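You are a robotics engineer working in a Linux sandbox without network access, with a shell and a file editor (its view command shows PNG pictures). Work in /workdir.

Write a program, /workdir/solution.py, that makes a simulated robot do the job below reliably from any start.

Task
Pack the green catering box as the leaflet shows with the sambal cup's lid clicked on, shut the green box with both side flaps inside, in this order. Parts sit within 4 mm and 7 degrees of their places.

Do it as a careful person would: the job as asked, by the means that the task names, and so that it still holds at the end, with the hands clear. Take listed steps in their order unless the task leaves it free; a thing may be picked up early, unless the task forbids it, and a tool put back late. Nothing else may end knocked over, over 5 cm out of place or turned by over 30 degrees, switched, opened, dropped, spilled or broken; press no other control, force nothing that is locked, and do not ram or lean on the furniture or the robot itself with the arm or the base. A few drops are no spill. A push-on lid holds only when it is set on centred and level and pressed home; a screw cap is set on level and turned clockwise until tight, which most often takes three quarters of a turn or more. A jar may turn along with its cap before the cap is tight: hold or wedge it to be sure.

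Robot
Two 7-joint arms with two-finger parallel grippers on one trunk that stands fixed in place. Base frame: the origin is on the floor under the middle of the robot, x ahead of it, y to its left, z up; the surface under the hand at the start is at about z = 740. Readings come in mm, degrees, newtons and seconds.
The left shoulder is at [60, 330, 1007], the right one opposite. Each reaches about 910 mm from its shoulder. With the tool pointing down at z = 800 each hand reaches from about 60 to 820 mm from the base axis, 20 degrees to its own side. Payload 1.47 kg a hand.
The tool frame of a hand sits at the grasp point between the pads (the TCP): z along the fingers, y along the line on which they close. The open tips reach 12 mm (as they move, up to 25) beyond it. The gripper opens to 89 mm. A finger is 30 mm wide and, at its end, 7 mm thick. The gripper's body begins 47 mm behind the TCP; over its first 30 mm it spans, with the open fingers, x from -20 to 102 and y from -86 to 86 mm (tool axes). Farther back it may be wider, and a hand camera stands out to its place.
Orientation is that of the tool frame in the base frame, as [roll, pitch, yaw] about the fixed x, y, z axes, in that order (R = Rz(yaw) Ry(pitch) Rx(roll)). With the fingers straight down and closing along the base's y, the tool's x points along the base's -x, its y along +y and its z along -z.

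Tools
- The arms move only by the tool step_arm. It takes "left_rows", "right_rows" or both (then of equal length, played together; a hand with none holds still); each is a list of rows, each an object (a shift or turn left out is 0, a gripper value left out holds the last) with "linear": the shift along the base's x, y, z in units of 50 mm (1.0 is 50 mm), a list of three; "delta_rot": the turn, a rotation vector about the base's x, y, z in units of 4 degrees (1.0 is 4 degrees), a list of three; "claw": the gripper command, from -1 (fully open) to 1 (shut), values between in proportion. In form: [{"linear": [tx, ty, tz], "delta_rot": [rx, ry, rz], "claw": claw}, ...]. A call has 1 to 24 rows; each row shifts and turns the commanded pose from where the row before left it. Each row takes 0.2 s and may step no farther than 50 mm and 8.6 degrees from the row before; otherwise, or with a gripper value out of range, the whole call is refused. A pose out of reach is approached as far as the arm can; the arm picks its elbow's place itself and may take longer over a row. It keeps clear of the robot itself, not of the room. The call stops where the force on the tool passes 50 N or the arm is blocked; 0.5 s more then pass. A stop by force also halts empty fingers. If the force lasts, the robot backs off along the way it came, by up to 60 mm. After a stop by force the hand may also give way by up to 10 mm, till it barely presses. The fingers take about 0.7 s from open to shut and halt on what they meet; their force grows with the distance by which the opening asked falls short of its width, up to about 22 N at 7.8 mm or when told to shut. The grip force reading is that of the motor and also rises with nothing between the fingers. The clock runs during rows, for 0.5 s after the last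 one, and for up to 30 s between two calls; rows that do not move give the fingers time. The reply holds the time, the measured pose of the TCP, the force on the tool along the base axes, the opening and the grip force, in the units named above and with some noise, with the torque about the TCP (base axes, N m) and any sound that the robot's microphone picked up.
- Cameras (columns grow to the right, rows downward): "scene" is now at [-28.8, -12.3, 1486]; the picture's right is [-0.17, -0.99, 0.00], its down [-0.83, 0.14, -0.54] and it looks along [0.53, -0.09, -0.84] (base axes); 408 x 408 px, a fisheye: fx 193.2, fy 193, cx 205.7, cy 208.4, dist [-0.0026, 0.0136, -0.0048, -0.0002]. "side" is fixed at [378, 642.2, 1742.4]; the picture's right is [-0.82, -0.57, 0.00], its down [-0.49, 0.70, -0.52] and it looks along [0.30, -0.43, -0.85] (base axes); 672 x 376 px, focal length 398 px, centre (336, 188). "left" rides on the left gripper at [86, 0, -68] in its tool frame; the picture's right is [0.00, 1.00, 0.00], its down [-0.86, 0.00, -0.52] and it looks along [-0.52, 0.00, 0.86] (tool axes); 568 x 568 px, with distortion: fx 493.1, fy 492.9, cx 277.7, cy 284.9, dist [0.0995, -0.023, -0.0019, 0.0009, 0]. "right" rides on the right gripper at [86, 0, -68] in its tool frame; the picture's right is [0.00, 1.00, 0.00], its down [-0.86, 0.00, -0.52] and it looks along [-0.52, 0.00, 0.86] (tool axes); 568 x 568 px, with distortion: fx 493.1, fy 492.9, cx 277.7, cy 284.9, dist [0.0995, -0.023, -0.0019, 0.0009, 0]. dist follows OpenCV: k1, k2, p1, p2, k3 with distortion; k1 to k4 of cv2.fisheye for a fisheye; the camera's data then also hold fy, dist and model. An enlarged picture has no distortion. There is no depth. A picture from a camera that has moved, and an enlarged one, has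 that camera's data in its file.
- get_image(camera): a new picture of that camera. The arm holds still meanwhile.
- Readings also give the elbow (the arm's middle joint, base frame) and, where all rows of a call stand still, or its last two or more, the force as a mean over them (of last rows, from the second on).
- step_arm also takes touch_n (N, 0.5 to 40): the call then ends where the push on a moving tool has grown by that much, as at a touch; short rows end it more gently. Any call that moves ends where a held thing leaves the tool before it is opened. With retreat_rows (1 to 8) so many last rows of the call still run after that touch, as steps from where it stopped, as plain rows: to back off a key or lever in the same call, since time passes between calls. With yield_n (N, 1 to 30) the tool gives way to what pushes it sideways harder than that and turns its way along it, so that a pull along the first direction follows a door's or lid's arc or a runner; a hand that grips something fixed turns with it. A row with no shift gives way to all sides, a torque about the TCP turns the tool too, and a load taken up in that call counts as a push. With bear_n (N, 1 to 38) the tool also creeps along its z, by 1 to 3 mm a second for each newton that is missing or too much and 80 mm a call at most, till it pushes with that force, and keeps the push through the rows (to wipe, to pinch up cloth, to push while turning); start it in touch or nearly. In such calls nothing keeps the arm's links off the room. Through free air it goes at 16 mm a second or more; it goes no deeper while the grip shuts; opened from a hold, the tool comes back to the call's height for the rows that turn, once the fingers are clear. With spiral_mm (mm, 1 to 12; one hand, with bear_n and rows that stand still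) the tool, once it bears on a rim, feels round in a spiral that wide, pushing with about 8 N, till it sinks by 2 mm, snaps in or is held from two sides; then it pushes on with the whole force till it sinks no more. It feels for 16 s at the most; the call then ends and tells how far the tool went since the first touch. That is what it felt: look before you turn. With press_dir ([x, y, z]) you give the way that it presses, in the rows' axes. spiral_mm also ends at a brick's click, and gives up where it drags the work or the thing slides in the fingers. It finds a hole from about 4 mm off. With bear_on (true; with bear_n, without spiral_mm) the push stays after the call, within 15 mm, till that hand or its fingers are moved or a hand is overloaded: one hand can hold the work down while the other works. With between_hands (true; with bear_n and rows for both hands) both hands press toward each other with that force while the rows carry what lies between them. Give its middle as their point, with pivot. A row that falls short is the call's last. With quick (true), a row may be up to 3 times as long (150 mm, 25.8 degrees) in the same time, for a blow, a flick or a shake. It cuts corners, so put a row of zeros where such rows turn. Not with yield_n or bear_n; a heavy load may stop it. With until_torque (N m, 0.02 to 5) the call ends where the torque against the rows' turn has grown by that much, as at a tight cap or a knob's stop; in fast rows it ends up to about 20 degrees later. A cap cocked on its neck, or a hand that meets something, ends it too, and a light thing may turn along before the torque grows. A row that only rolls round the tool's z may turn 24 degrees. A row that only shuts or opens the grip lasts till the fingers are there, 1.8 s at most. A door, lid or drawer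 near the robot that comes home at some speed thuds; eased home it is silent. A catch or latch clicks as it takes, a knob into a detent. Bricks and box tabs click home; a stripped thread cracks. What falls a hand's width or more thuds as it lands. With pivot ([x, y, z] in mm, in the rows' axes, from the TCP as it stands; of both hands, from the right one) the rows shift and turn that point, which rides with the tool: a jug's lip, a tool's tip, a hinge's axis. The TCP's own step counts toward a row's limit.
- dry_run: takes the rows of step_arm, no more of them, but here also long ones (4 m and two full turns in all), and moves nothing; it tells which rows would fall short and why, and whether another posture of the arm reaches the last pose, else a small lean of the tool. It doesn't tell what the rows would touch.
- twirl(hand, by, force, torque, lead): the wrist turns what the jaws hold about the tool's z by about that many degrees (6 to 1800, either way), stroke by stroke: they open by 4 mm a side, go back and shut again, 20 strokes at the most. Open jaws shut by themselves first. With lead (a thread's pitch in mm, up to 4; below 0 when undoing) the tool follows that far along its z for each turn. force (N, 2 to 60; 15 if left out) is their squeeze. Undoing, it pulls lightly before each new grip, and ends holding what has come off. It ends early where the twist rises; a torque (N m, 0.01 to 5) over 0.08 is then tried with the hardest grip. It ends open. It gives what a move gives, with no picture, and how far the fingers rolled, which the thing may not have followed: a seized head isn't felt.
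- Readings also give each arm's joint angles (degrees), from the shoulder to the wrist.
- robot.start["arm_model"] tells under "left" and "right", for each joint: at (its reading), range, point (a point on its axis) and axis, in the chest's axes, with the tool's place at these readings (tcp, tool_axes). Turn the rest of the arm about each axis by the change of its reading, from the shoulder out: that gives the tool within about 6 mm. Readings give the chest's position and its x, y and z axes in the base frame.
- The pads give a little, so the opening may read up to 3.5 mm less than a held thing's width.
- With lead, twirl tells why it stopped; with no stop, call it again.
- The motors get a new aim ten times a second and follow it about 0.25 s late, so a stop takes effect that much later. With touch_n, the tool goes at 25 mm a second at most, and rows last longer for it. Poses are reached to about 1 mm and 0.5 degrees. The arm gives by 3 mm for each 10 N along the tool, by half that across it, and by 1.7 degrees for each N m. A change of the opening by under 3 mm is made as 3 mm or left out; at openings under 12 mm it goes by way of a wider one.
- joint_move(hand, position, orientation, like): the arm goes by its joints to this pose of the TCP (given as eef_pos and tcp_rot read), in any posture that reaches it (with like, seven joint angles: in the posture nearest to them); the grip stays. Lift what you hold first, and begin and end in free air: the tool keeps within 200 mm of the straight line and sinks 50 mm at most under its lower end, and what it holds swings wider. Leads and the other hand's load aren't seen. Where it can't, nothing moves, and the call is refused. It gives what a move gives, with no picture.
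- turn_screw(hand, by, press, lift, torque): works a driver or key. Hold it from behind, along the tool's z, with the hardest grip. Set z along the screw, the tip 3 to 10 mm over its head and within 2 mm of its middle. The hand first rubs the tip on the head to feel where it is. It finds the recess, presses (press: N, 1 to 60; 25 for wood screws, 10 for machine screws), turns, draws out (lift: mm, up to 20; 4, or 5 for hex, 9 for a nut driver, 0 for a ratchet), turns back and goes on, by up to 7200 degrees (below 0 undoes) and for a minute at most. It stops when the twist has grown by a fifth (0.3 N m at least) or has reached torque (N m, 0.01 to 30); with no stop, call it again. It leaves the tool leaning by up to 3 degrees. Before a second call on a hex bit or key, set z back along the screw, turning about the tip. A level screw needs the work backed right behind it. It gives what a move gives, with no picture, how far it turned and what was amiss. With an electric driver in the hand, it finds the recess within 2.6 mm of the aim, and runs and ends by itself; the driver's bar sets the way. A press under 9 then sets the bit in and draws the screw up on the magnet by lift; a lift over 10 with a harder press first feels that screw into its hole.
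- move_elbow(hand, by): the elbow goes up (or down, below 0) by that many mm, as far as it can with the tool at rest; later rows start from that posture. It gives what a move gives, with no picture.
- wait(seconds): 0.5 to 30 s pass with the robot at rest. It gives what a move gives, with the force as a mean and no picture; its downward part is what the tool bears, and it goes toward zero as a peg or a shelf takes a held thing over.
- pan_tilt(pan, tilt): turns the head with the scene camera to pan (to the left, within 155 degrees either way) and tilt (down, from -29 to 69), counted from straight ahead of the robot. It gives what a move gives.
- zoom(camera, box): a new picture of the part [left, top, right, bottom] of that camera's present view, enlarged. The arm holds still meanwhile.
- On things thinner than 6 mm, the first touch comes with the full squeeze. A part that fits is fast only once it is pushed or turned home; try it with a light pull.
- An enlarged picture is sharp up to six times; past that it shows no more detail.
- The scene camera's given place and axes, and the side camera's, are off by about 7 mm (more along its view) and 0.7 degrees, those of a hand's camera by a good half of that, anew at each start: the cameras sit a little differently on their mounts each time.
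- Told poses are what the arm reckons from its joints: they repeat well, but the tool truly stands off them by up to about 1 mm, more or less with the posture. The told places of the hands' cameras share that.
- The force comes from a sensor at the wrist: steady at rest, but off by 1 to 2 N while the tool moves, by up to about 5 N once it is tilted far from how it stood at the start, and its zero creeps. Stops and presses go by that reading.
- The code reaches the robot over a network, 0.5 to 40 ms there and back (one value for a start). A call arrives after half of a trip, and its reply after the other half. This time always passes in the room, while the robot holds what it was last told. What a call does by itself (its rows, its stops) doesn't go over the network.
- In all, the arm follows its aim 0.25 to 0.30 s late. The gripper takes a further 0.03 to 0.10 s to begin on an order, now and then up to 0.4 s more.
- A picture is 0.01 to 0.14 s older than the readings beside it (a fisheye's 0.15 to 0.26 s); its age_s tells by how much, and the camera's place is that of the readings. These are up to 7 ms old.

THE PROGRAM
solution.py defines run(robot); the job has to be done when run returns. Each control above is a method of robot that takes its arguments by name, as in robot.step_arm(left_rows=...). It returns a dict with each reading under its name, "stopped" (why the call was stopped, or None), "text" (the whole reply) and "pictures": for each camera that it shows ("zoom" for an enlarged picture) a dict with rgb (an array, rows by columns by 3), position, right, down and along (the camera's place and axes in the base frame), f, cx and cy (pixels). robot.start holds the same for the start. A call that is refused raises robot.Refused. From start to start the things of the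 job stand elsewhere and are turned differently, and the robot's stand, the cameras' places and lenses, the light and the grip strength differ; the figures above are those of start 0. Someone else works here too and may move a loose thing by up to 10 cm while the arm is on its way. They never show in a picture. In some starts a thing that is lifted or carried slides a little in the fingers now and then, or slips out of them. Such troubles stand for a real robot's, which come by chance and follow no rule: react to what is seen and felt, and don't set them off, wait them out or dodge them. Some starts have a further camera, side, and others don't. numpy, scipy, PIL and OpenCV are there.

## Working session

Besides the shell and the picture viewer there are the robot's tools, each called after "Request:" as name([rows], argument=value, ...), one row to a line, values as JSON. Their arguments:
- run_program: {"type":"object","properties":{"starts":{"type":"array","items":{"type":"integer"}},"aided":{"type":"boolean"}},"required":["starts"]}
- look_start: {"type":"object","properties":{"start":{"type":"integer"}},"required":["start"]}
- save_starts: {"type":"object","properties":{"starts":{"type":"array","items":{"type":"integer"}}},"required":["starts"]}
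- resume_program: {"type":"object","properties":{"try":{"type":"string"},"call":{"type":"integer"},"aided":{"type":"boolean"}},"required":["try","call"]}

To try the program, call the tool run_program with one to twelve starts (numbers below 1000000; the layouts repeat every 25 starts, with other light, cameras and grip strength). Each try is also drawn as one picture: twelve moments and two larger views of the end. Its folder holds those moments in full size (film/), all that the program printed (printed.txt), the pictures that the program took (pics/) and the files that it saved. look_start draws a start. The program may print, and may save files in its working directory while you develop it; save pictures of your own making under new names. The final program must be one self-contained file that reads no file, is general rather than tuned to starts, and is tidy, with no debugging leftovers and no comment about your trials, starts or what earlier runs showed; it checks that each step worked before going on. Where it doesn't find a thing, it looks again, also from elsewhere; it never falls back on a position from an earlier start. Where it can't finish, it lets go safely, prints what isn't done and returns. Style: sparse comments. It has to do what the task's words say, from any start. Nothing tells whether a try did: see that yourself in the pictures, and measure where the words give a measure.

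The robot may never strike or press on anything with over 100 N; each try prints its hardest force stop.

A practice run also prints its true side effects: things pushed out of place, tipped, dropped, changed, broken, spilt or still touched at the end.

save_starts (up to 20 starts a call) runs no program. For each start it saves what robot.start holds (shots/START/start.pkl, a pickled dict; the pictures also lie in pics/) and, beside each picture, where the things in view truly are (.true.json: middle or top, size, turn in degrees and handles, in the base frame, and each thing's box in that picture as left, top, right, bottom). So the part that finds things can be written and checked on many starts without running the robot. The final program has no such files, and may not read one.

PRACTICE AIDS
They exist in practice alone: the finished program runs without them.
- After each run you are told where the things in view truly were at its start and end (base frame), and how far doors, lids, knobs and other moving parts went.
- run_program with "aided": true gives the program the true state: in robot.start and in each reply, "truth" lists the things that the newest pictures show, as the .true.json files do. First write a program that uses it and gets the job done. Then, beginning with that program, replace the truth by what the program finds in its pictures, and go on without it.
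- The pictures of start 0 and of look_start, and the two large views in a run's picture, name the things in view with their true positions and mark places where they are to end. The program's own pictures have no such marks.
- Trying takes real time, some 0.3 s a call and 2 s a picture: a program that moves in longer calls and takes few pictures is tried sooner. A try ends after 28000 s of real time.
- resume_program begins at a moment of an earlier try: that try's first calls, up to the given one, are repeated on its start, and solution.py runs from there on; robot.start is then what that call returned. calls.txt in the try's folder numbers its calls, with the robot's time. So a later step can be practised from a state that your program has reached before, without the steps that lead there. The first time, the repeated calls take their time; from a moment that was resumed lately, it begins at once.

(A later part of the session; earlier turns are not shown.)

```bash
cd /workdir && ls && wc -l src/*.py dev/*.py && cat src/a_geom.py src/b_arm.py
```

```text
__pycache__
data
dev
dev.sh
m_side0.png
m_side12.png
m_side24.png
mk.sh
mo.py
mont.py
pics
runs
shots
solution.py
src
start0
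summ.py
summ.txt
t.png
t1.png
   169 src/a_geom.py
   145 src/b_arm.py
   159 src/c_things.py
   239 src/d_sight.py
   154 src/e_eyes.py
   157 src/f_plan.py
   338 src/g_job.py
    21 dev/c4.py
    19 dev/c5.py
    12 dev/cal1.py
    30 dev/cal2.py
    25 dev/cal3.py
    41 dev/cam.py
    50 dev/collect.py
    12 dev/dv.py
    18 dev/e1.py
    24 dev/e2.py
    22 dev/e3.py
    31 dev/e4.py
    20 dev/e4lib.py
     4 dev/ed.py
    53 dev/env.py
    15 dev/h1.py
    45 dev/kin.py
    13 dev/l1.py
    14 dev/lay.py
     9 dev/lay25.py
    84 dev/lib0.py
    25 dev/p1.py
     9 dev/p2.py
    26 dev/p3.py
    12 dev/p4.py
     4 dev/p5.py
    12 dev/p6.py
    21 dev/plan_test.py
    24 dev/r1.py
    11 dev/r2.py
    13 dev/r3.py
    21 dev/res.py
    13 dev/s1.py
     6 dev/s2.py
    35 dev/shape.py
    23 dev/shape2.py
    12 dev/truth.py
     5 dev/v1.py
    10 dev/v2.py
    13 dev/v3.py
    10 dev/v4.py
     3 dev/v5.py
   106 dev/wrap.py
    29 dev/x1.py
    19 dev/x2.py
    20 dev/x3.py
  2405 total
"""Packs the green catering box as its leaflet shows, and shuts it. Units: mm, degrees, newtons."""
import collections
import copy
import functools
import itertools

import cv2
import numpy as np
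from scipy.spatial.transform import Rotation

TABLE = 740.0
NEAREST_WALL = -500.0
OPEN = 88.9


class Trouble(Exception):
    """A step did not go as it should."""


# ---------------------------------------------------------------- geometry

def shift(x=0.0, y=0.0, z=0.0):
    pose = np.eye(4)
    pose[:3, 3] = x, y, z
    return pose


def spin(vector):
    pose = np.eye(4)
    pose[:3, :3] = Rotation.from_rotvec(vector, degrees=True).as_matrix()
    return pose


def rx(angle):
    return spin([angle, 0, 0])


def ry(angle):
    return spin([0, angle, 0])


def rz(angle):
    return spin([0, 0, angle])


def inv(pose):
    return np.linalg.inv(pose)


def apply(pose, points):
    return np.asarray(points, float) @ pose[:3, :3].T + pose[:3, 3]


def norm(v):
    return np.linalg.norm(v, axis=-1)


def unit(v):
    return v / np.maximum(norm(v)[..., None], 1e-9)


def apart(a, b):
    return norm(a[:3, 3] - b[:3, 3])


def wrap(angle):
    return (angle + 180) % 360 - 180


def bearing(v):
    return np.degrees(np.arctan2(v[..., 1], v[..., 0]))


def yaw_of(pose):
    return bearing(pose[:3, 0])


def tilt_of(pose):
    return np.degrees(np.arccos(np.clip(pose[2, 2], -1, 1)))


def level(pose):
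    return shift(*pose[:3, 3]) @ rz(yaw_of(pose))


def turn_between(a, b):
    return Rotation.from_matrix(b[..., :3, :3] @ np.swapaxes(a[..., :3, :3], -1, -2)).as_rotvec(degrees=True)


def downward(heading, lean=0.0):
    """Fingers down and camera toward heading, the wrist leaning back from it."""
    return rz(heading) @ ry(-lean) @ rx(180)


def block(xs, ys, zs, pose=np.eye(4)):
    """An oriented block, as its middle's pose and its half sizes."""
    span = np.array([xs, ys, zs], float)
    return pose @ shift(*span.mean(1)), np.abs(span[:, 1] - span[:, 0]) / 2


def carried(pose, blocks):
    return [(pose @ middle, half) for middle, half in blocks]


def stacked(blocks):
    return np.array([middle for middle, _ in blocks]), np.array([half for _, half in blocks])


def clearance(some, others, beyond=80.0):
    """The least gap between two sets of blocks, by separating axes; below zero where they overlap."""
    if not some or not others:
        return beyond
    (a, half_a), (b, half_b) = stacked(some), stacked(others)
    apart = a[:, None, :3, 3] - b[:, :3, 3]
    outside = np.maximum(np.abs(np.einsum('nmi,mij->nmj', apart, b[:, :3, :3])) - half_b, 0)
    i, j = np.nonzero(norm(outside) - norm(half_a)[:, None] < beyond)
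    if not len(i):
        return beyond
    a, b = a[i, :3, :3].transpose(0, 2, 1), b[j, :3, :3].transpose(0, 2, 1)
    axes = np.concatenate([a, b, np.cross(a[:, :, None], b[:, None]).reshape(-1, 9, 3)], 1)
    spans = np.concatenate([a * half_a[i, :, None], b * half_b[j, :, None], apart[i, j, None]], 1)
    reach = np.abs(unit(axes) @ spans.transpose(0, 2, 1))
    gap = np.where(norm(axes) > 1e-3, reach[..., 6] - reach[..., :6].sum(-1), -1e3)
    return min(beyond, gap.max(1).min())


def hidden(blocks, points, eye):
    """Which points are covered by the blocks, seen from eye."""
    if not blocks:
        return np.zeros(len(points), bool)
    middles, half = stacked(blocks)
    local = (np.vstack([eye, points]) - middles[:, None, :3, 3]) @ middles[:, :3, :3]
    start, half = local[:, :1], half[:, None]
    ray = local[:, 1:] - start + 1e-9
    a, b = (-half - start) / ray, (half - start) / ray
    enter, leave = np.minimum(a, b).max(-1), np.maximum(a, b).min(-1)
    return ((enter < leave) & (leave > 0) & (enter < 1 - 3 / norm(points - eye))).any(0)


# ---------------------------------------------------------------- the gripper, in its tool frame

MOUNT = shift(86, 0, -68) @ ry(-31.2) @ rz(90)


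def tip(width):
    """How far the finger tips reach beyond the TCP."""
    return np.sqrt(55 ** 2 - (width / 2 - 9) ** 2) - 29.9


def finger_blocks(width):
    y, z = width / 2, tip(width)
    knuckle = np.interp(width, [0, 27, OPEN], [50, 64, 86])
    parts = []
    for s in (1, -1):
        parts += [block((-15, 15), (s * y, s * (y + 7)), (z - 40, z)),
                  block((-9, 9), (s * (y + 6), s * (y + 14)), (z - 42, z - 10)),
                  block((-11, 11), (s * (y + 2), s * (y + 17.5)), (z - 54, z - 40)),
                  block((-11, 11), (s * (y + 2), s * (y + 17.5 + knuckle) / 2), (-45, z - 52)),
                  block((-11, 11), (0, s * knuckle), (-85, np.interp(width, [0, OPEN], [-36, -45])))]
    return parts


BODY = [block((-28, 28), (-52, 52), (-85, -47)), block((-38, 38), (-52, 52), (-155, -85)),
        block((-58, -30), (-16, 16), (-120, -82)), block((30, 111), (-22, 22), (-102, -62)),
        block((-48, 48), (-48, 48), (-290, -155))]


def hand_blocks(width):
    return finger_blocks(width) + BODY


# ---------------------------------------------------------------- the arms

Load = collections.namedtuple('Load', 'name pose shape origin')


class Arm:
    def __init__(self, rig, name):
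        self.rig, self.name = rig, name
        self.side = 1 if name == 'left' else -1
        model, chest = rig.state['arm_model'][name], np.array(rig.state['chest position'])
        self.zero, self.limits = np.array(model['at']), np.array(model['range'])
        self.pivots, self.axes = np.array(model['point']) + chest, unit(np.array(model['axis']))
        self.tool = shift(*(model['tcp'] + chest))
        self.tool[:3, :3] = np.array(model['tool_axes']).T
        self.mount = self.told_mount = inv(self.pose) @ camera_pose(rig.state['pictures'][name])
        self.grey = np.full(3, 128, np.float32)
        self.rest = viewpoint([430, 0, 790], 590, 90 * self.side, -44)
        self.other = self.load = None

    def read(self, key):
        return np.array(self.rig.state[f'{self.name}_{key}'], float)

    @property
    def pose(self):
        pose = shift(*self.read('eef_pos'))
        pose[:3, :3] = Rotation.from_euler('xyz', self.read('tcp_rot'), degrees=True).as_matrix()
        return pose

    @property
    def width(self):
        return float(self.read('grip_width'))

    @property
    def burden(self):
        return carried(self.load.pose, self.load.shape) if self.load else []

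    def azimuth(self, point):
        return bearing(np.asarray(point)[..., :2] - self.pivots[0, :2])

    def twist(self, pose):
        """The camera's heading, counted from the way the arm points."""
        return wrap(bearing(pose[..., :3, 1]) + 90 - self.azimuth(pose[..., :3, 3]))

    def forward(self, joints):
        """The tool's poses, and a point on each joint's axis and its direction."""
        turn, offset = np.eye(3)[None], np.zeros((len(joints), 3))
        points, axes = [], []
        for angle, pivot, axis in zip((joints - self.zero).T, self.pivots, self.axes):
            points.append(turn @ pivot + offset)
            axes.append(np.broadcast_to(turn @ axis, offset.shape))
            turn = turn @ Rotation.from_rotvec(np.outer(angle, axis), degrees=True).as_matrix()
            offset = points[-1] - turn @ pivot
        poses = np.tile(np.eye(4), (len(joints), 1, 1))
        poses[:, :3, :3], poses[:, :3, 3] = turn, offset
        return poses @ self.tool, np.stack(points, 1), np.stack(axes, 1)

    def off_wall(self, poses, points):
        """How far the arm and the hand stay from the wall on the right."""
        hand = poses[:, 1] @ np.array([(111, 0, -80, 1), (0, 70, -60, 1), (0, -70, -60, 1)]).T - 10
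        return np.hstack([points[:, 2:, 1] - (90, 90, 75, 75, 60), hand]).min(1) - self.rig.wall

    def solve(self, poses):
        """Joint angles with the elbow up, and whether each pose is within easy reach."""
        poses = np.asarray(poses).reshape(-1, 4, 4)
        joints = np.tile([0.0, 10, 0, 100, 0, 70, 0], (len(poses), 1))
        joints[:, 0], joints[:, 6] = -self.side * self.azimuth(poses[:, :3, 3]), self.side * self.twist(poses)
        for _ in range(18):
            reached, points, axes = self.forward(joints)
            error = np.hstack([(poses - reached)[:, :3, 3], 250 * np.radians(turn_between(reached, poses))])
            jac = np.concatenate([np.cross(axes, reached[:, None, :3, 3] - points), 250 * axes], -1)
            jac[:, 2] = 0
            step = np.linalg.solve(jac.transpose(0, 2, 1) @ jac + 100 * np.eye(6), error[..., None])
            step = np.degrees(jac @ step)[..., 0]
            joints += step * np.minimum(1, 25 / (np.abs(step).max(1, keepdims=True) + 1e-9))
            joints[:, 3] = np.maximum(joints[:, 3], 30)
        free = ((joints > self.limits[:, 0] + 9) & (joints < self.limits[:, 1] - 9)).all(1)
        return joints, free & (norm(error) < 1) & (joints[:, 5] > 12) & (self.off_wall(poses, points) > 0)

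    def glide(self, a, b, share):
        """Poses between a and b that keep the wrist off its stop."""
        heading = [self.twist(p) + self.azimuth(p[:3, 3]) for p in (a, b)]
        first = rz(-heading[0]) @ a
        tilt = turn_between(first, rz(-heading[1]) @ b)
        poses = np.array([rz(heading[0] + s * (heading[1] - heading[0])) @ spin(s * tilt) @ first for s in share])
        poses[:, :3, 3] = a[:3, 3] + np.outer(share, b[:3, 3] - a[:3, 3])
        return poses

    def path(self, stops, step=40.0, turn=8.0):
        """One pose a row, from the first stop through the others, resting for a row at each corner."""
        poses = [stops[0]]
        for a, b in zip(stops, stops[1:]):
            probe = self.glide(a, b, np.linspace(0, 1, 5))
            angle = norm(turn_between(probe[:-1], probe[1:])).max() * 4
            rows = max(1, int(np.ceil(max(norm(b[:3, 3] - a[:3, 3]) / step, angle / turn))))
            poses += [*self.glide(a, b, np.arange(1, rows + 1) / rows), b]
        return np.array(poses[:-1])

    def move(self, *stops, step=40.0, turn=8.0, **options):
        return self.rig.play({self: self.path([self.pose, *stops], step, turn)}, **options)

    def grip(self, width):
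        self.rig.call('step_arm', **{f'{self.name}_rows': [{'claw': float(np.clip(1 - 2 * width / OPEN, -1, 1))}]})

    def swing(self, pose):
        """Goes to a pose in free air by the joints, ending with the elbow up."""
        angles = Rotation.from_matrix(pose[:3, :3]).as_euler('xyz', degrees=True)
        return self.rig.call('joint_move', hand=self.name, position=pose[:3, 3].tolist(), orientation=angles.tolist(),
                             like=self.solve(pose)[0][0].tolist())['stopped']


class Rig:
    def __init__(self, robot):
        self.robot, self.state, self.heard, self.wall = robot, dict(robot.start), '', NEAREST_WALL
        self.arms = self.left, self.right = Arm(self, 'left'), Arm(self, 'right')
        self.left.other, self.right.other = self.right, self.left

    def call(self, tool, **arguments):
        try:
            reply = getattr(self.robot, tool)(**arguments)
        except self.robot.Refused as refusal:
            raise Trouble(f'{tool} was refused: {refusal}')
        self.state.update(reply)
        self.heard += str(reply.get('heard', ''))
        return reply

    def play(self, paths, **options):
        """Runs the arms' paths together; returns why they stopped early, if they did."""
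        count = max(len(poses) for poses in paths.values()) - 1
        rows = {}
        for arm, poses in paths.items():
            steps = zip(np.diff(poses[:, :3, 3], axis=0) / 50, turn_between(poses[:-1], poses[1:]) / 4)
            rows[f'{arm.name}_rows'] = [{'linear': s.tolist(), 'delta_rot': t.tolist()} for s, t in steps]
            rows[f'{arm.name}_rows'] += [{}] * (count + 1 - len(poses))
        for first in range(0, count, 24):
            reply = self.call('step_arm', **{key: some[first:first + 24] for key, some in rows.items()}, **options)
            if reply['stopped']:
                return reply['stopped']
        return None


def viewpoint(target, distance, heading, slant=0.0):
    """The tool pose whose camera faces target: from straight above, or slanted toward heading."""
    return shift(*target) @ rz(heading) @ ry(-slant) @ rz(-90) @ rx(180) @ shift(z=-distance) @ inv(MOUNT)
```

```bash
cd /workdir && cat src/c_things.py src/d_sight.py
```

```text
# ---------------------------------------------------------------- the things, each with its origin in the middle of its base

RIM = (105.5, 69.1, 56.7)
FOOT = (95, 62.8)
LID = (101.9, 139.5)
LID_AT_REST = 105.0
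FOLDED = 98.0
FLAP = [(0, 22.5), (18, 20), (26, 12), (47.5, 15), (47.5, 73), (0, 136)]
DIVIDERS = [((-23.7, -58), (-23.7, 58)), ((-23.7, 8.2), (86, 8.2)), ((-86, -23.6), (-23.7, -23.6)),
            ((26.3, -58), (26.3, 8.2)), ((59, -58), (59, 8.2))]
EDGES = [(-86.7, -58.8), (86.7, -58.8), (86.7, 58.8), (-86.7, 58.8)]
WALLS = [(a, b, 19.3) for a, b in DIVIDERS] + [(a, b, 25.5) for a, b in zip(EDGES, EDGES[1:] + EDGES[:1])]
SIZE = {'box': (211, 138, 57), 'liner': (176, 120, 26), 'rice': (54, 75, 40), 'drumstick': (98, 42, 32), 'cup': (40, 40, 30),
        'cap': (45, 45, 10), 'tofu': (27, 56, 29), 'tempeh': (21, 57, 32), 'cucumber': (55, 26, 25)}
PLACE = {'liner': ('box', (0, 0, 1)), 'rice': ('liner', (-55.8, 17.7, 3)), 'drumstick': ('liner', (30.9, 33.5, 3)),
         'cup': ('liner', (0.4, -24.5, 3)), 'cap': ('cup', (0, 0, 23)), 'tofu': ('liner', (42.4, -25, 3)),
         'tempeh': ('liner', (72.8, -25, 3)), 'cucumber': ('liner', (-55.6, -40.8, 3))}
ORDER = ('liner', 'drumstick', 'rice', 'cup', 'cap', 'tofu', 'tempeh', 'cucumber')
THINGS = ('box',) + ORDER
ROUND = ('cup', 'cap')
FOODS = ('rice', 'drumstick', 'tofu', 'tempeh', 'cucumber')


def middle(name, pose):
    return apply(pose, (0, 0, SIZE[name][2] / 2))


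def lid_frame(angle):
    """In the box's frame; the lid runs along -y from its hinge, and is shut at 0."""
    return shift(0, *RIM[1:]) @ rx(-angle)


def flap_frame(side, angle, fold):
    return lid_frame(angle) @ shift(side * LID[0]) @ ry(side * fold)


def box_blocks(angle, *folds):
    parts = [block((-FOOT[0], FOOT[0]), (-FOOT[1], FOOT[1]), (0, 1)),
             block((-LID[0], LID[0]), (-LID[1], 0), (-0.5, 0.5), lid_frame(angle))]
    for side, fold in zip((-1, 1), folds):
        flap = flap_frame(side, angle, fold)
        parts += [block((-1, 0), (-66, 66), (0, 58), rz(90 - 90 * side) @ shift(FOOT[0]) @ ry(10.9)),
                  block((-1, 0), (-101, 101), (0, 57.4), rz(90 * side) @ shift(FOOT[1]) @ ry(7)),
                  block((0, side * 47.5), (-78, -13), (-0.5, 0.5), flap),
                  block((0, side * 24), (-115, -78), (-0.5, 0.5), flap)]
    return parts


def solid(name):
    x, y, z = np.array(SIZE[name]) / (2, 2, 1)
    if name == 'liner':
        return [block((-x, x), (-y, y), (0, 3))] + [
            block((min(a[0], b[0]) - 1, max(a[0], b[0]) + 1), (min(a[1], b[1]) - 1, max(a[1], b[1]) + 1), (0, top))
            for a, b, top in WALLS]
    if name in ROUND:
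        return [block((-0.96 * x, 0.96 * x), (-0.4 * x, 0.4 * x), (0, z), rz(a)) for a in (0, 45, 90, 135)]
    if name == 'drumstick':
        return [block((-x + 3, 2), (-y + 2, y - 2), (0, z - 3)), block((2, x), (-11, 11), (3, z - 6))]
    return [block((-x + 1, x - 1), (-y + 1, y - 1), (0, z - 2))]


class Scene:
    """Where the things are believed to be, and the angles of the box's lid and flaps."""

    def __init__(self):
        self.at, self.packed, self.trodden = {}, [], []
        self.hinges = np.array([LID_AT_REST, 0, 0])

    def after(self, name, pose):
        """The scene as it would be with a thing at another pose."""
        then = copy.deepcopy(self)
        then.move(name, pose)
        return then

    def shape(self, name):
        return box_blocks(*self.hinges) if name == 'box' else solid(name)

    def blocks(self, *without):
        return [b for name, pose in self.at.items() if name not in without for b in carried(pose, self.shape(name))]

    def obstacles(self, *without):
        """The things, the table, the trunk, and what lies behind the things, where the leaflet and the bottle stand."""
        room = [block((0, 1200), (-900, 900), (TABLE - 50, TABLE)), block((-200, 150), (-200, 200), (0, 1600))]
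        for y in range(-600, 601, 200):
            back = max([780] + [spot[0] + 50 for spot in self.trodden if abs(spot[1] - y) < 220])
            room.append(block((0, 200), (-100, 100), (0, 310), shift(back, y, TABLE) @ ry(30)))
        return self.blocks(*without) + room

    def dishes(self, *without):
        """The room that a dish may take up round each food that is still out."""
        return [block((-72, 72), (-72, 72), (-4, 8), self.at[name]) for name in FOODS
                if name in self.at and name not in self.packed and name not in without]

    def move(self, name, pose):
        if name == 'box' and self.packed:
            self.at.update({inside: pose @ inv(self.at[name]) @ self.at[inside] for inside in self.packed})
        self.at[name] = pose
        self.trodden.append(pose[:2, 3])

    def target(self, name):
        parent, spot = PLACE[name]
        turn = rz(yaw_of(self.at['box' if parent == 'box' else 'liner']))
        return shift(*self.at[parent][:3, 3]) @ turn @ shift(*spot)


# ---------------------------------------------------------------- how each thing is held

def pinch(point, heading, lean, width, depth=0.0, roll=0.0):
    """The tool's pose when the pads' lowest corner reaches depth past point."""
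    corner = np.interp(abs(lean), [0, 20], [15.5, 5])
    ahead = np.sign(lean) * (15.5 * np.cos(np.radians(lean)) - corner)
    above = 15.5 * abs(np.sin(np.radians(lean))) - depth
    return shift(*point) @ rz(heading) @ rx(roll) @ shift(ahead, 0, above) @ downward(0, lean) @ shift(z=-tip(width))


Grip = collections.namedtuple('Grip', 'width approach squeeze release drop')
GRIP = {'box': Grip(1.6, 24, 0, 14, (0, 0, 0.5)),
        'liner': Grip(2, 18, 0, 12, (0, 0, 0.5)),
        'rice': Grip(52, 72, 50, 57, (0, 0, 8)),
        'drumstick': Grip(39, 60, 36.5, 43, (0, 0, 14)),
        'cup': Grip(39.6, 60, 36, 45, (-0.8, 0, 0.5)),
        'cap': Grip(44.6, 62, 37, 49, (0, 0, 8)),
        'tofu': Grip(23, 44, 22.5, 28, (0, 0, 10)),
        'tempeh': Grip(20, 40, 17.5, 23.5, (0, 0, 10)),
        'cucumber': Grip(24.8, 44, 22.5, 28, (0, 0.5, 14))}
LEANS = (0, 12, 20, 26, 32, 38, -12, -20)
HOVER = 72.0


@functools.cache
def grasps(name):
    """Ways to hold a thing, as the tool's poses in the thing's frame, and how much each is disliked."""
    if name == 'box':
        ways = [((s * 101.5, -10, 35), h, 0, 11 * s * np.sign(h)) for s in (1, -1) for h in (-90, 90)]
        ways += [((x, -66.5, 35), h, 0, 7 if h == 0 else -7) for x in (0, -45, 45) for h in (0, 180)]
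    elif name == 'liner':
        ways = [((0, 8.2, 7), h, 0, 0) for h in (0, 180)]
        ways += [((-23.7, y, 7), h, 0, 0) for y in (27, -41) for h in (90, -90)]
    elif name == 'drumstick':
        ways = [((-20, 0, 14.3), h, 5, 19 if h == 0 else -19) for h in (0, 180)]
    else:
        height = {'rice': 17, 'cup': 15, 'cap': 1.5, 'tofu': 14.5, 'tempeh': 19, 'cucumber': 11.5}[name]
        headings = range(0, 360, 30) if name in ROUND else (0, 180) if name == 'cucumber' else (90, -90)
        ways = [((0, 0, height), h, 0, 0) for h in headings]
    poses = [pinch(point, h, lean, GRIP[name].width, depth, roll) for point, h, depth, roll in ways for lean in LEANS]
    return np.array(poses), np.array([abs(lean) + 12 * (lean < 0) + 0.1 * norm(w[0][:2]) for w in ways for lean in LEANS])


def alike(name):
    """The turns that leave a thing looking the same."""
    step = 30 if name in ROUND else 360 if name in ('box', 'liner', 'drumstick') else 180
    return np.array([rz(angle) for angle in range(0, 360, step)])


def fork(side, angle, fold, width=3.5, back=0.0):
    """The tool's pose, in the box's frame, when the fingers straddle a flap from above."""
    return flap_frame(side, angle, fold) @ shift(30 * side, -74 - back) @ rx(-90) @ rz(90 + 90 * side) @ shift(z=-tip(width))


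# ---------------------------------------------------------------- what the things look like

# Ranges of log(red/green), log(green/blue) and log(green), all counted from the table's grey.
RED = [(0.5, 2.0), (-0.1, 0.35), (-2.2, 0.3)]
DARK = [(-0.3, 0.3), (-0.3, 0.3), (-5, -0.75)]
TONES = {'fingers': [DARK], 'liner': [DARK], 'cap': [RED], 'cup': [RED],
         'box': [[(0.035, 0.17), (0.085, 0.32), (-1.3, 0.7)], [(-0.9, -0.15), (0.05, 0.5), (-2.2, 0.1)]],
         'rice': [[(0.015, 0.07), (0.03, 0.10), (-1.1, 0.65)]],
         'drumstick': [[(0.33, 0.6), (0.42, 1.0), (-1.6, 0.2)]],
         'tofu': [[(0.17, 0.31), (0.6, 1.2), (-1.2, 0.5)]],
         'tempeh': [[(0.27, 0.5), (0.2, 0.58), (-1.9, -0.1)]],
         'cucumber': [[(-0.5, -0.14), (0.3, 0.95), (-1.6, 0.4)]]}


def corners(xs, ys, zs):
    return np.array(list(itertools.product(xs, ys, zs)), float)


def ring(radius, height, count=40):
    angle = np.linspace(0, 2 * np.pi, count, endpoint=False)
    return np.c_[radius * np.cos(angle), radius * np.sin(angle), np.full(count, height)]


def pillow(half, powers):
    """A superellipsoid."""
    grid = np.stack(np.meshgrid(*[np.linspace(-1, 1, 9)] * 3), -1).reshape(-1, 3)
    rays = grid[np.abs(grid).max(1) == 1]
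    lo, hi = np.zeros(len(rays)), np.ones(len(rays))
    for _ in range(20):
        scale = (lo + hi) / 2
        inside = (np.abs(rays * scale[:, None]) ** np.asarray(powers)).sum(1) < 1
        lo, hi = np.where(inside, scale, lo), np.where(inside, hi, scale)
    return rays * lo[:, None] * half + (0, 0, half[2])


def drumstick(sections):
    rings = [ring(1, 0, 20)[:, [2, 0, 1]] * (0, wide, high) + (x, 0, z) for x, z, wide, high in sections]
    return [np.vstack(rings[a:b + 1]) for a, b in ((0, 5), (5, 6), (6, 7), (7, 8), (8, 11))]


SECTIONS = [(-48.7, 15.3, 2.7, 2.8), (-46, 15.2, 10, 8), (-40, 15, 16, 12), (-31, 14.7, 19.2, 14.4),
            (-20, 14.3, 20.8, 15.9), (-5, 13.8, 17.3, 13.4), (10, 12.5, 11.8, 10.8), (22, 11.1, 8.6, 7.7),
            (32, 9.9, 8.4, 8.3), (40, 9, 11.4, 10.1), (46, 8.2, 9.4, 8.3), (48.2, 7.9, 3, 3)]
FORMS = {'liner': [corners((-87.7, 87.7), (-59.8, 59.8), (0, 25.5))],
         'rice': [pillow((27.1, 37.4, 19.1), (4.1, 4.6, 4.5))],
         'tofu': [pillow((13.1, 27.5, 14.2), (7.1, 7.4, 5.6))],
         'tempeh': [pillow((10.2, 27.7, 16.1), (7.9, 8.8, 7.5))],
         'cucumber': [pillow((27, 12.5, 12.5), (3, 3, 3))],
         'drumstick': drumstick(SECTIONS),
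         'cup': [ring(18.1, 30), ring(18.3, 21)],
         'cap': [np.vstack([ring(21.7, 0), ring(22.3, 9.3)])]}


def box_form(angle, *folds):
    parts = [np.vstack([corners((-RIM[0], RIM[0]), (-RIM[1], RIM[1]), RIM[2:]),
                        corners((-FOOT[0], FOOT[0]), (-FOOT[1], FOOT[1]), (0,))]),
             apply(lid_frame(angle), corners((-LID[0], LID[0]), (-LID[1], 0), (0,)))]
    for side, fold in zip((-1, 1), folds):
        flap = apply(flap_frame(side, angle, fold), [(side * u, -s, 0) for u, s in FLAP])
        parts += [flap[[0, 1, 4, 5]], flap[1:5]]
    return parts


def wall_form(eye):
    """The faces of the liner's dividers, and the inner ones of its sides, that are turned to the eye."""
    faces = []
    for a, b, top in WALLS:
        normal = unit(np.subtract(b, a))[::-1] * (-1, 1)
        ahead = (eye[:2] - a) @ normal
        if (abs(ahead) if (a, b) in DIVIDERS else ahead) > 0.15 * eye[2]:
            faces.append(np.array([(*(end + np.sign(ahead) * normal), z) for end in (a, b) for z in (4.2, top)]))
    return faces


def pad_form(width):
    y, z = width / 2, tip(width)
    return [part for s in (1, -1) for part in (
        corners((-15, 15), (s * (y + 1.7), s * (y + 8)), (z - 45, z - 0.8)),
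        corners((-13.9, 13.9), (s * y, s * (y + 2)), (z - 45, z - 1.4)))]


# ---------------------------------------------------------------- pictures

def camera_pose(picture):
    pose = shift(*picture['position'])
    pose[:3, :3] = np.array([picture['right'], picture['down'], picture['along']]).T
    return pose


def likeness(tone, rgb):
    """How well colours, white balanced, agree with a tone."""
    r, g, b = np.moveaxis(np.log(np.maximum(rgb, 0) + 0.03), -1, 0)
    found = np.stack([r - g, g - b, g], -1)
    best = 0
    for lo, hi in np.transpose(TONES[tone], (0, 2, 1)):
        miss = np.maximum(np.maximum(lo - found, found - hi), 0) / np.minimum(0.2 * (hi - lo), (0.15, 0.15, 0.2))
        best = np.maximum(best, np.exp(-(miss ** 2).sum(-1)))
    return best


def contrast(a, b):
    """The difference between colours, with more weight on hue than on brightness."""
    return norm((a - b) @ np.array([[0.33, 2, 0], [0.34, -2, 2], [0.33, 0, -2]], np.float32))


class View:
    def __init__(self, arm, picture):
        self.arm, self.width, self.load, self.picture = arm, arm.width, arm.load, picture
        self.near = carried(arm.other.pose, hand_blocks(arm.other.width) + arm.other.burden)
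        self.raw = cv2.GaussianBlur(np.asarray(picture['rgb'], np.float32), (0, 0), 0.8)
        self.tool = camera_pose(picture) @ inv(arm.told_mount)

    @property
    def camera(self):
        return self.tool @ self.arm.mount

    def project(self, points, camera=None):
        local = apply(inv(self.camera if camera is None else camera), points)
        x, y = np.moveaxis(np.clip(local[..., :2] / np.maximum(local[..., 2:], 1), -1.2, 1.2), -1, 0)
        p = self.picture
        k1, k2, p1, p2, k3 = p.get('dist', np.zeros(5))
        r = x * x + y * y
        gain = 1 + r * (k1 + r * (k2 + r * k3))
        return np.stack([p['cx'] + p['f'] * (x * gain + 2 * p1 * x * y + p2 * (r + 2 * x * x)),
                         p['cy'] + p.get('fy', p['f']) * (y * gain + 2 * p2 * x * y + p1 * (r + 2 * y * y))], -1)

    def framed(self, pixels, border=4):
        return ((pixels > border) & (pixels < np.array(self.raw.shape[1::-1]) - 1 - border)).all(-1)

    def colour(self, pixels):
        flat = pixels.reshape(len(pixels), -1, 2).astype(np.float32)
        found = cv2.remap(self.raw, flat, None, cv2.INTER_LINEAR, borderMode=cv2.BORDER_REPLICATE)
        return found.reshape(*pixels.shape[:-1], 3) / self.arm.grey

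    def fingers(self):
        return [(middle, half + 1.5) for middle, half in carried(self.tool, finger_blocks(self.width))]

    def outline(self, parts, spacing, camera=None, common=False):
        """Spots round convex parts, or round what they have in common: each between two points, with its normal."""
        local = apply(inv(self.camera if camera is None else camera), np.vstack(parts))
        flat = self.picture['f'] * local[:, :2] / np.maximum(local[:, 2:], 15)
        spots, fences = [], []
        for first, part in zip(np.cumsum([0] + [len(p) for p in parts]), parts):
            a = first + cv2.convexHull(flat[first:first + len(part)].astype(np.float32), returnPoints=False).ravel()
            b = np.roll(a, -1)
            length = norm(flat[b] - flat[a]) + 1e-9
            normal = unit(flat[b] - flat[a])[:, ::-1] * (1, -1)
            along = np.arange(spacing / 2, length.sum(), spacing)
            edge = np.searchsorted(np.cumsum(length), along)
            share = 1 - (np.cumsum(length)[edge] - along) / length[edge]
            edge_on = cv2.contourArea(flat[a].astype(np.float32)) < length.sum()
            spots.append(np.c_[a[edge], b[edge], share, normal[edge]][:0 if edge_on else None])
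            fences.append((normal, (normal * flat[a]).sum(1)))
        spots = np.vstack(spots)
        a, b, share, normal = spots[:, 0].astype(int), spots[:, 1].astype(int), spots[:, 2:3], spots[:, 3:]
        probe = flat[a] + share * (flat[b] - flat[a]) + (-0.5 if common else 1.5) * normal
        outside = np.array([(probe @ n.T > offset).any(1) for n, offset in fences])
        free = ~outside.any(0) if common else outside.all(0)
        depth = np.maximum(local[:, 2:], 15)
        share = share * depth[a] / (share * depth[a] + (1 - share) * depth[b])
        return a[free], b[free], share[free], normal[free]

    def edges(self, tone, pixels, normals, reach):
        """At each pixel along the normals: how sure it is that the thing ends there, and where exactly."""
        steps = np.arange(-reach - 5, reach + 5.5)
        line = pixels[:, None] + steps[:, None] * normals[:, None]
        aside = 1.2 * normals[:, None, ::-1] * (1, -1)
        rgb = sum(self.colour(line + k * aside) for k in (-1, 0, 1)) / 3
        if tone == 'walls':  # darker than the level faces above and below them
            light = np.log(rgb.mean(-1) + 0.05)
            slope, faint = np.maximum(light[:, 2:] - light[:, :-2], 0), 0.08
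            fitting = likeness('liner', rgb[:, 2:-8]) * likeness('liner', rgb[:, 7:-3] / 2)
        else:
            slope, like = contrast(rgb[:, 2:], rgb[:, :-2]), likeness(tone, rgb)
            faint, fitting = 0.012 + 0.03 * rgb[:, 5:-5, 1], like[:, 2:-8] * (1 - 0.75 * like[:, 8:-2] * (tone != 'rice'))
        here, before, after = slope[:, 4:-4], slope[:, 3:-5], slope[:, 5:-3]
        sharp = np.maximum(here - (slope[:, :-8] + slope[:, 8:]) / 2, here / 5) * ((here >= before) & (here > after))
        sure = sharp / (sharp + faint) * (0.12 + fitting)
        return sure, steps[5:-5] + np.clip((after - before) / (4 * here - 2 * before - 2 * after + 1e-9), -1, 1)


def best_guess(slope, profiles, pull, reach):
    """Of many trial steps, the one that brings most of the outline onto edges."""
    blurred = cv2.GaussianBlur(np.pad(profiles, ((0, 0), (4, 4))), (0, 1), reach / 10 + 0.5)
    spread = np.linalg.cholesky(np.linalg.inv(slope.T @ slope / len(slope) / (0.45 * reach) ** 2 + pull))
    dice, step = np.random.default_rng(0), np.zeros(len(pull))
    for scale in (1, 0.35):
        trials = np.vstack([step, step + scale * dice.normal(size=(600, len(step))) @ spread.T])
        column = np.clip(np.rint(trials @ slope.T) + reach + 4, 0, 2 * reach + 8).astype(int)
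        step = trials[blurred[np.arange(len(slope)), column].sum(1).argmax()]
    return step


def adjust(terms, start, spread, reaches):
    """Finds the values for which outlines lie on the pictures' edges.

    Each term is (view, tone, covering blocks, model), where model(values) gives the camera's pose and the parts.
    Returns the values, how well the outlines agree with the edges (0 to 1), and the most that a view shows of one."""
    values, pull = np.array(start, float), np.diag(1 / np.square(spread))
    for reach in reaches:
        found, shown = [], 0.0
        for view, tone, cover, model in terms:
            camera, parts = model(values)
            if not parts:
                continue
            a, b, share, normals = view.outline(parts, 5, camera, common=tone == 'cup')

            def spots(form):
                points = np.vstack(form)
                return points[a] + share * (points[b] - points[a])

            pixels = view.project(spots(parts), camera)
            seen = view.framed(pixels) & ~hidden(cover, spots(parts), camera[:3, 3])
            if seen.any():
                shown = max(shown, seen.mean())
                a, b, share, normals, pixels = a[seen], b[seen], share[seen], normals[seen], pixels[seen]
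                varied = [model(values + 0.02 * step) for step in np.eye(len(values))]
                slope = np.array([((view.project(spots(p), c) - pixels) * normals).sum(1) / 0.02 for c, p in varied])
                found.append((slope.T, *view.edges(tone, pixels, normals, reach)))
        if not found:
            return values, 0.0, 0.0
        slope, profiles, places = (np.vstack(part) for part in zip(*found))
        step = best_guess(slope, profiles, pull, reach) if reach > 5 else np.zeros(len(values))
        width = max(3, 0.4 * reach)
        best = (profiles * np.exp(-0.7 * ((places - (slope @ step)[:, None]) / width) ** 2)).argmax(1)
        miss, sure = places[np.arange(len(best)), best], profiles[np.arange(len(best)), best]
        for scale in np.geomspace(width, width / 3, 5):
            weight = 2.7 * sure / (1 + ((miss - slope @ step) / scale) ** 2) ** 2 / width ** 2
            step = np.linalg.solve((slope.T * weight) @ slope + pull, slope.T @ (weight * miss) - pull @ (values - start))
        values += step
    agreement = np.minimum(sure / 0.5, 1) * np.exp(-((miss - slope @ step) / 2.5) ** 2)
    return values, agreement.sum() / max(len(miss), 25), shown


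def nudged(pose, values):
    """A pose shifted along and turned about its own axes."""
    return pose @ shift(*values[:3]) @ spin(values[3:6])
```

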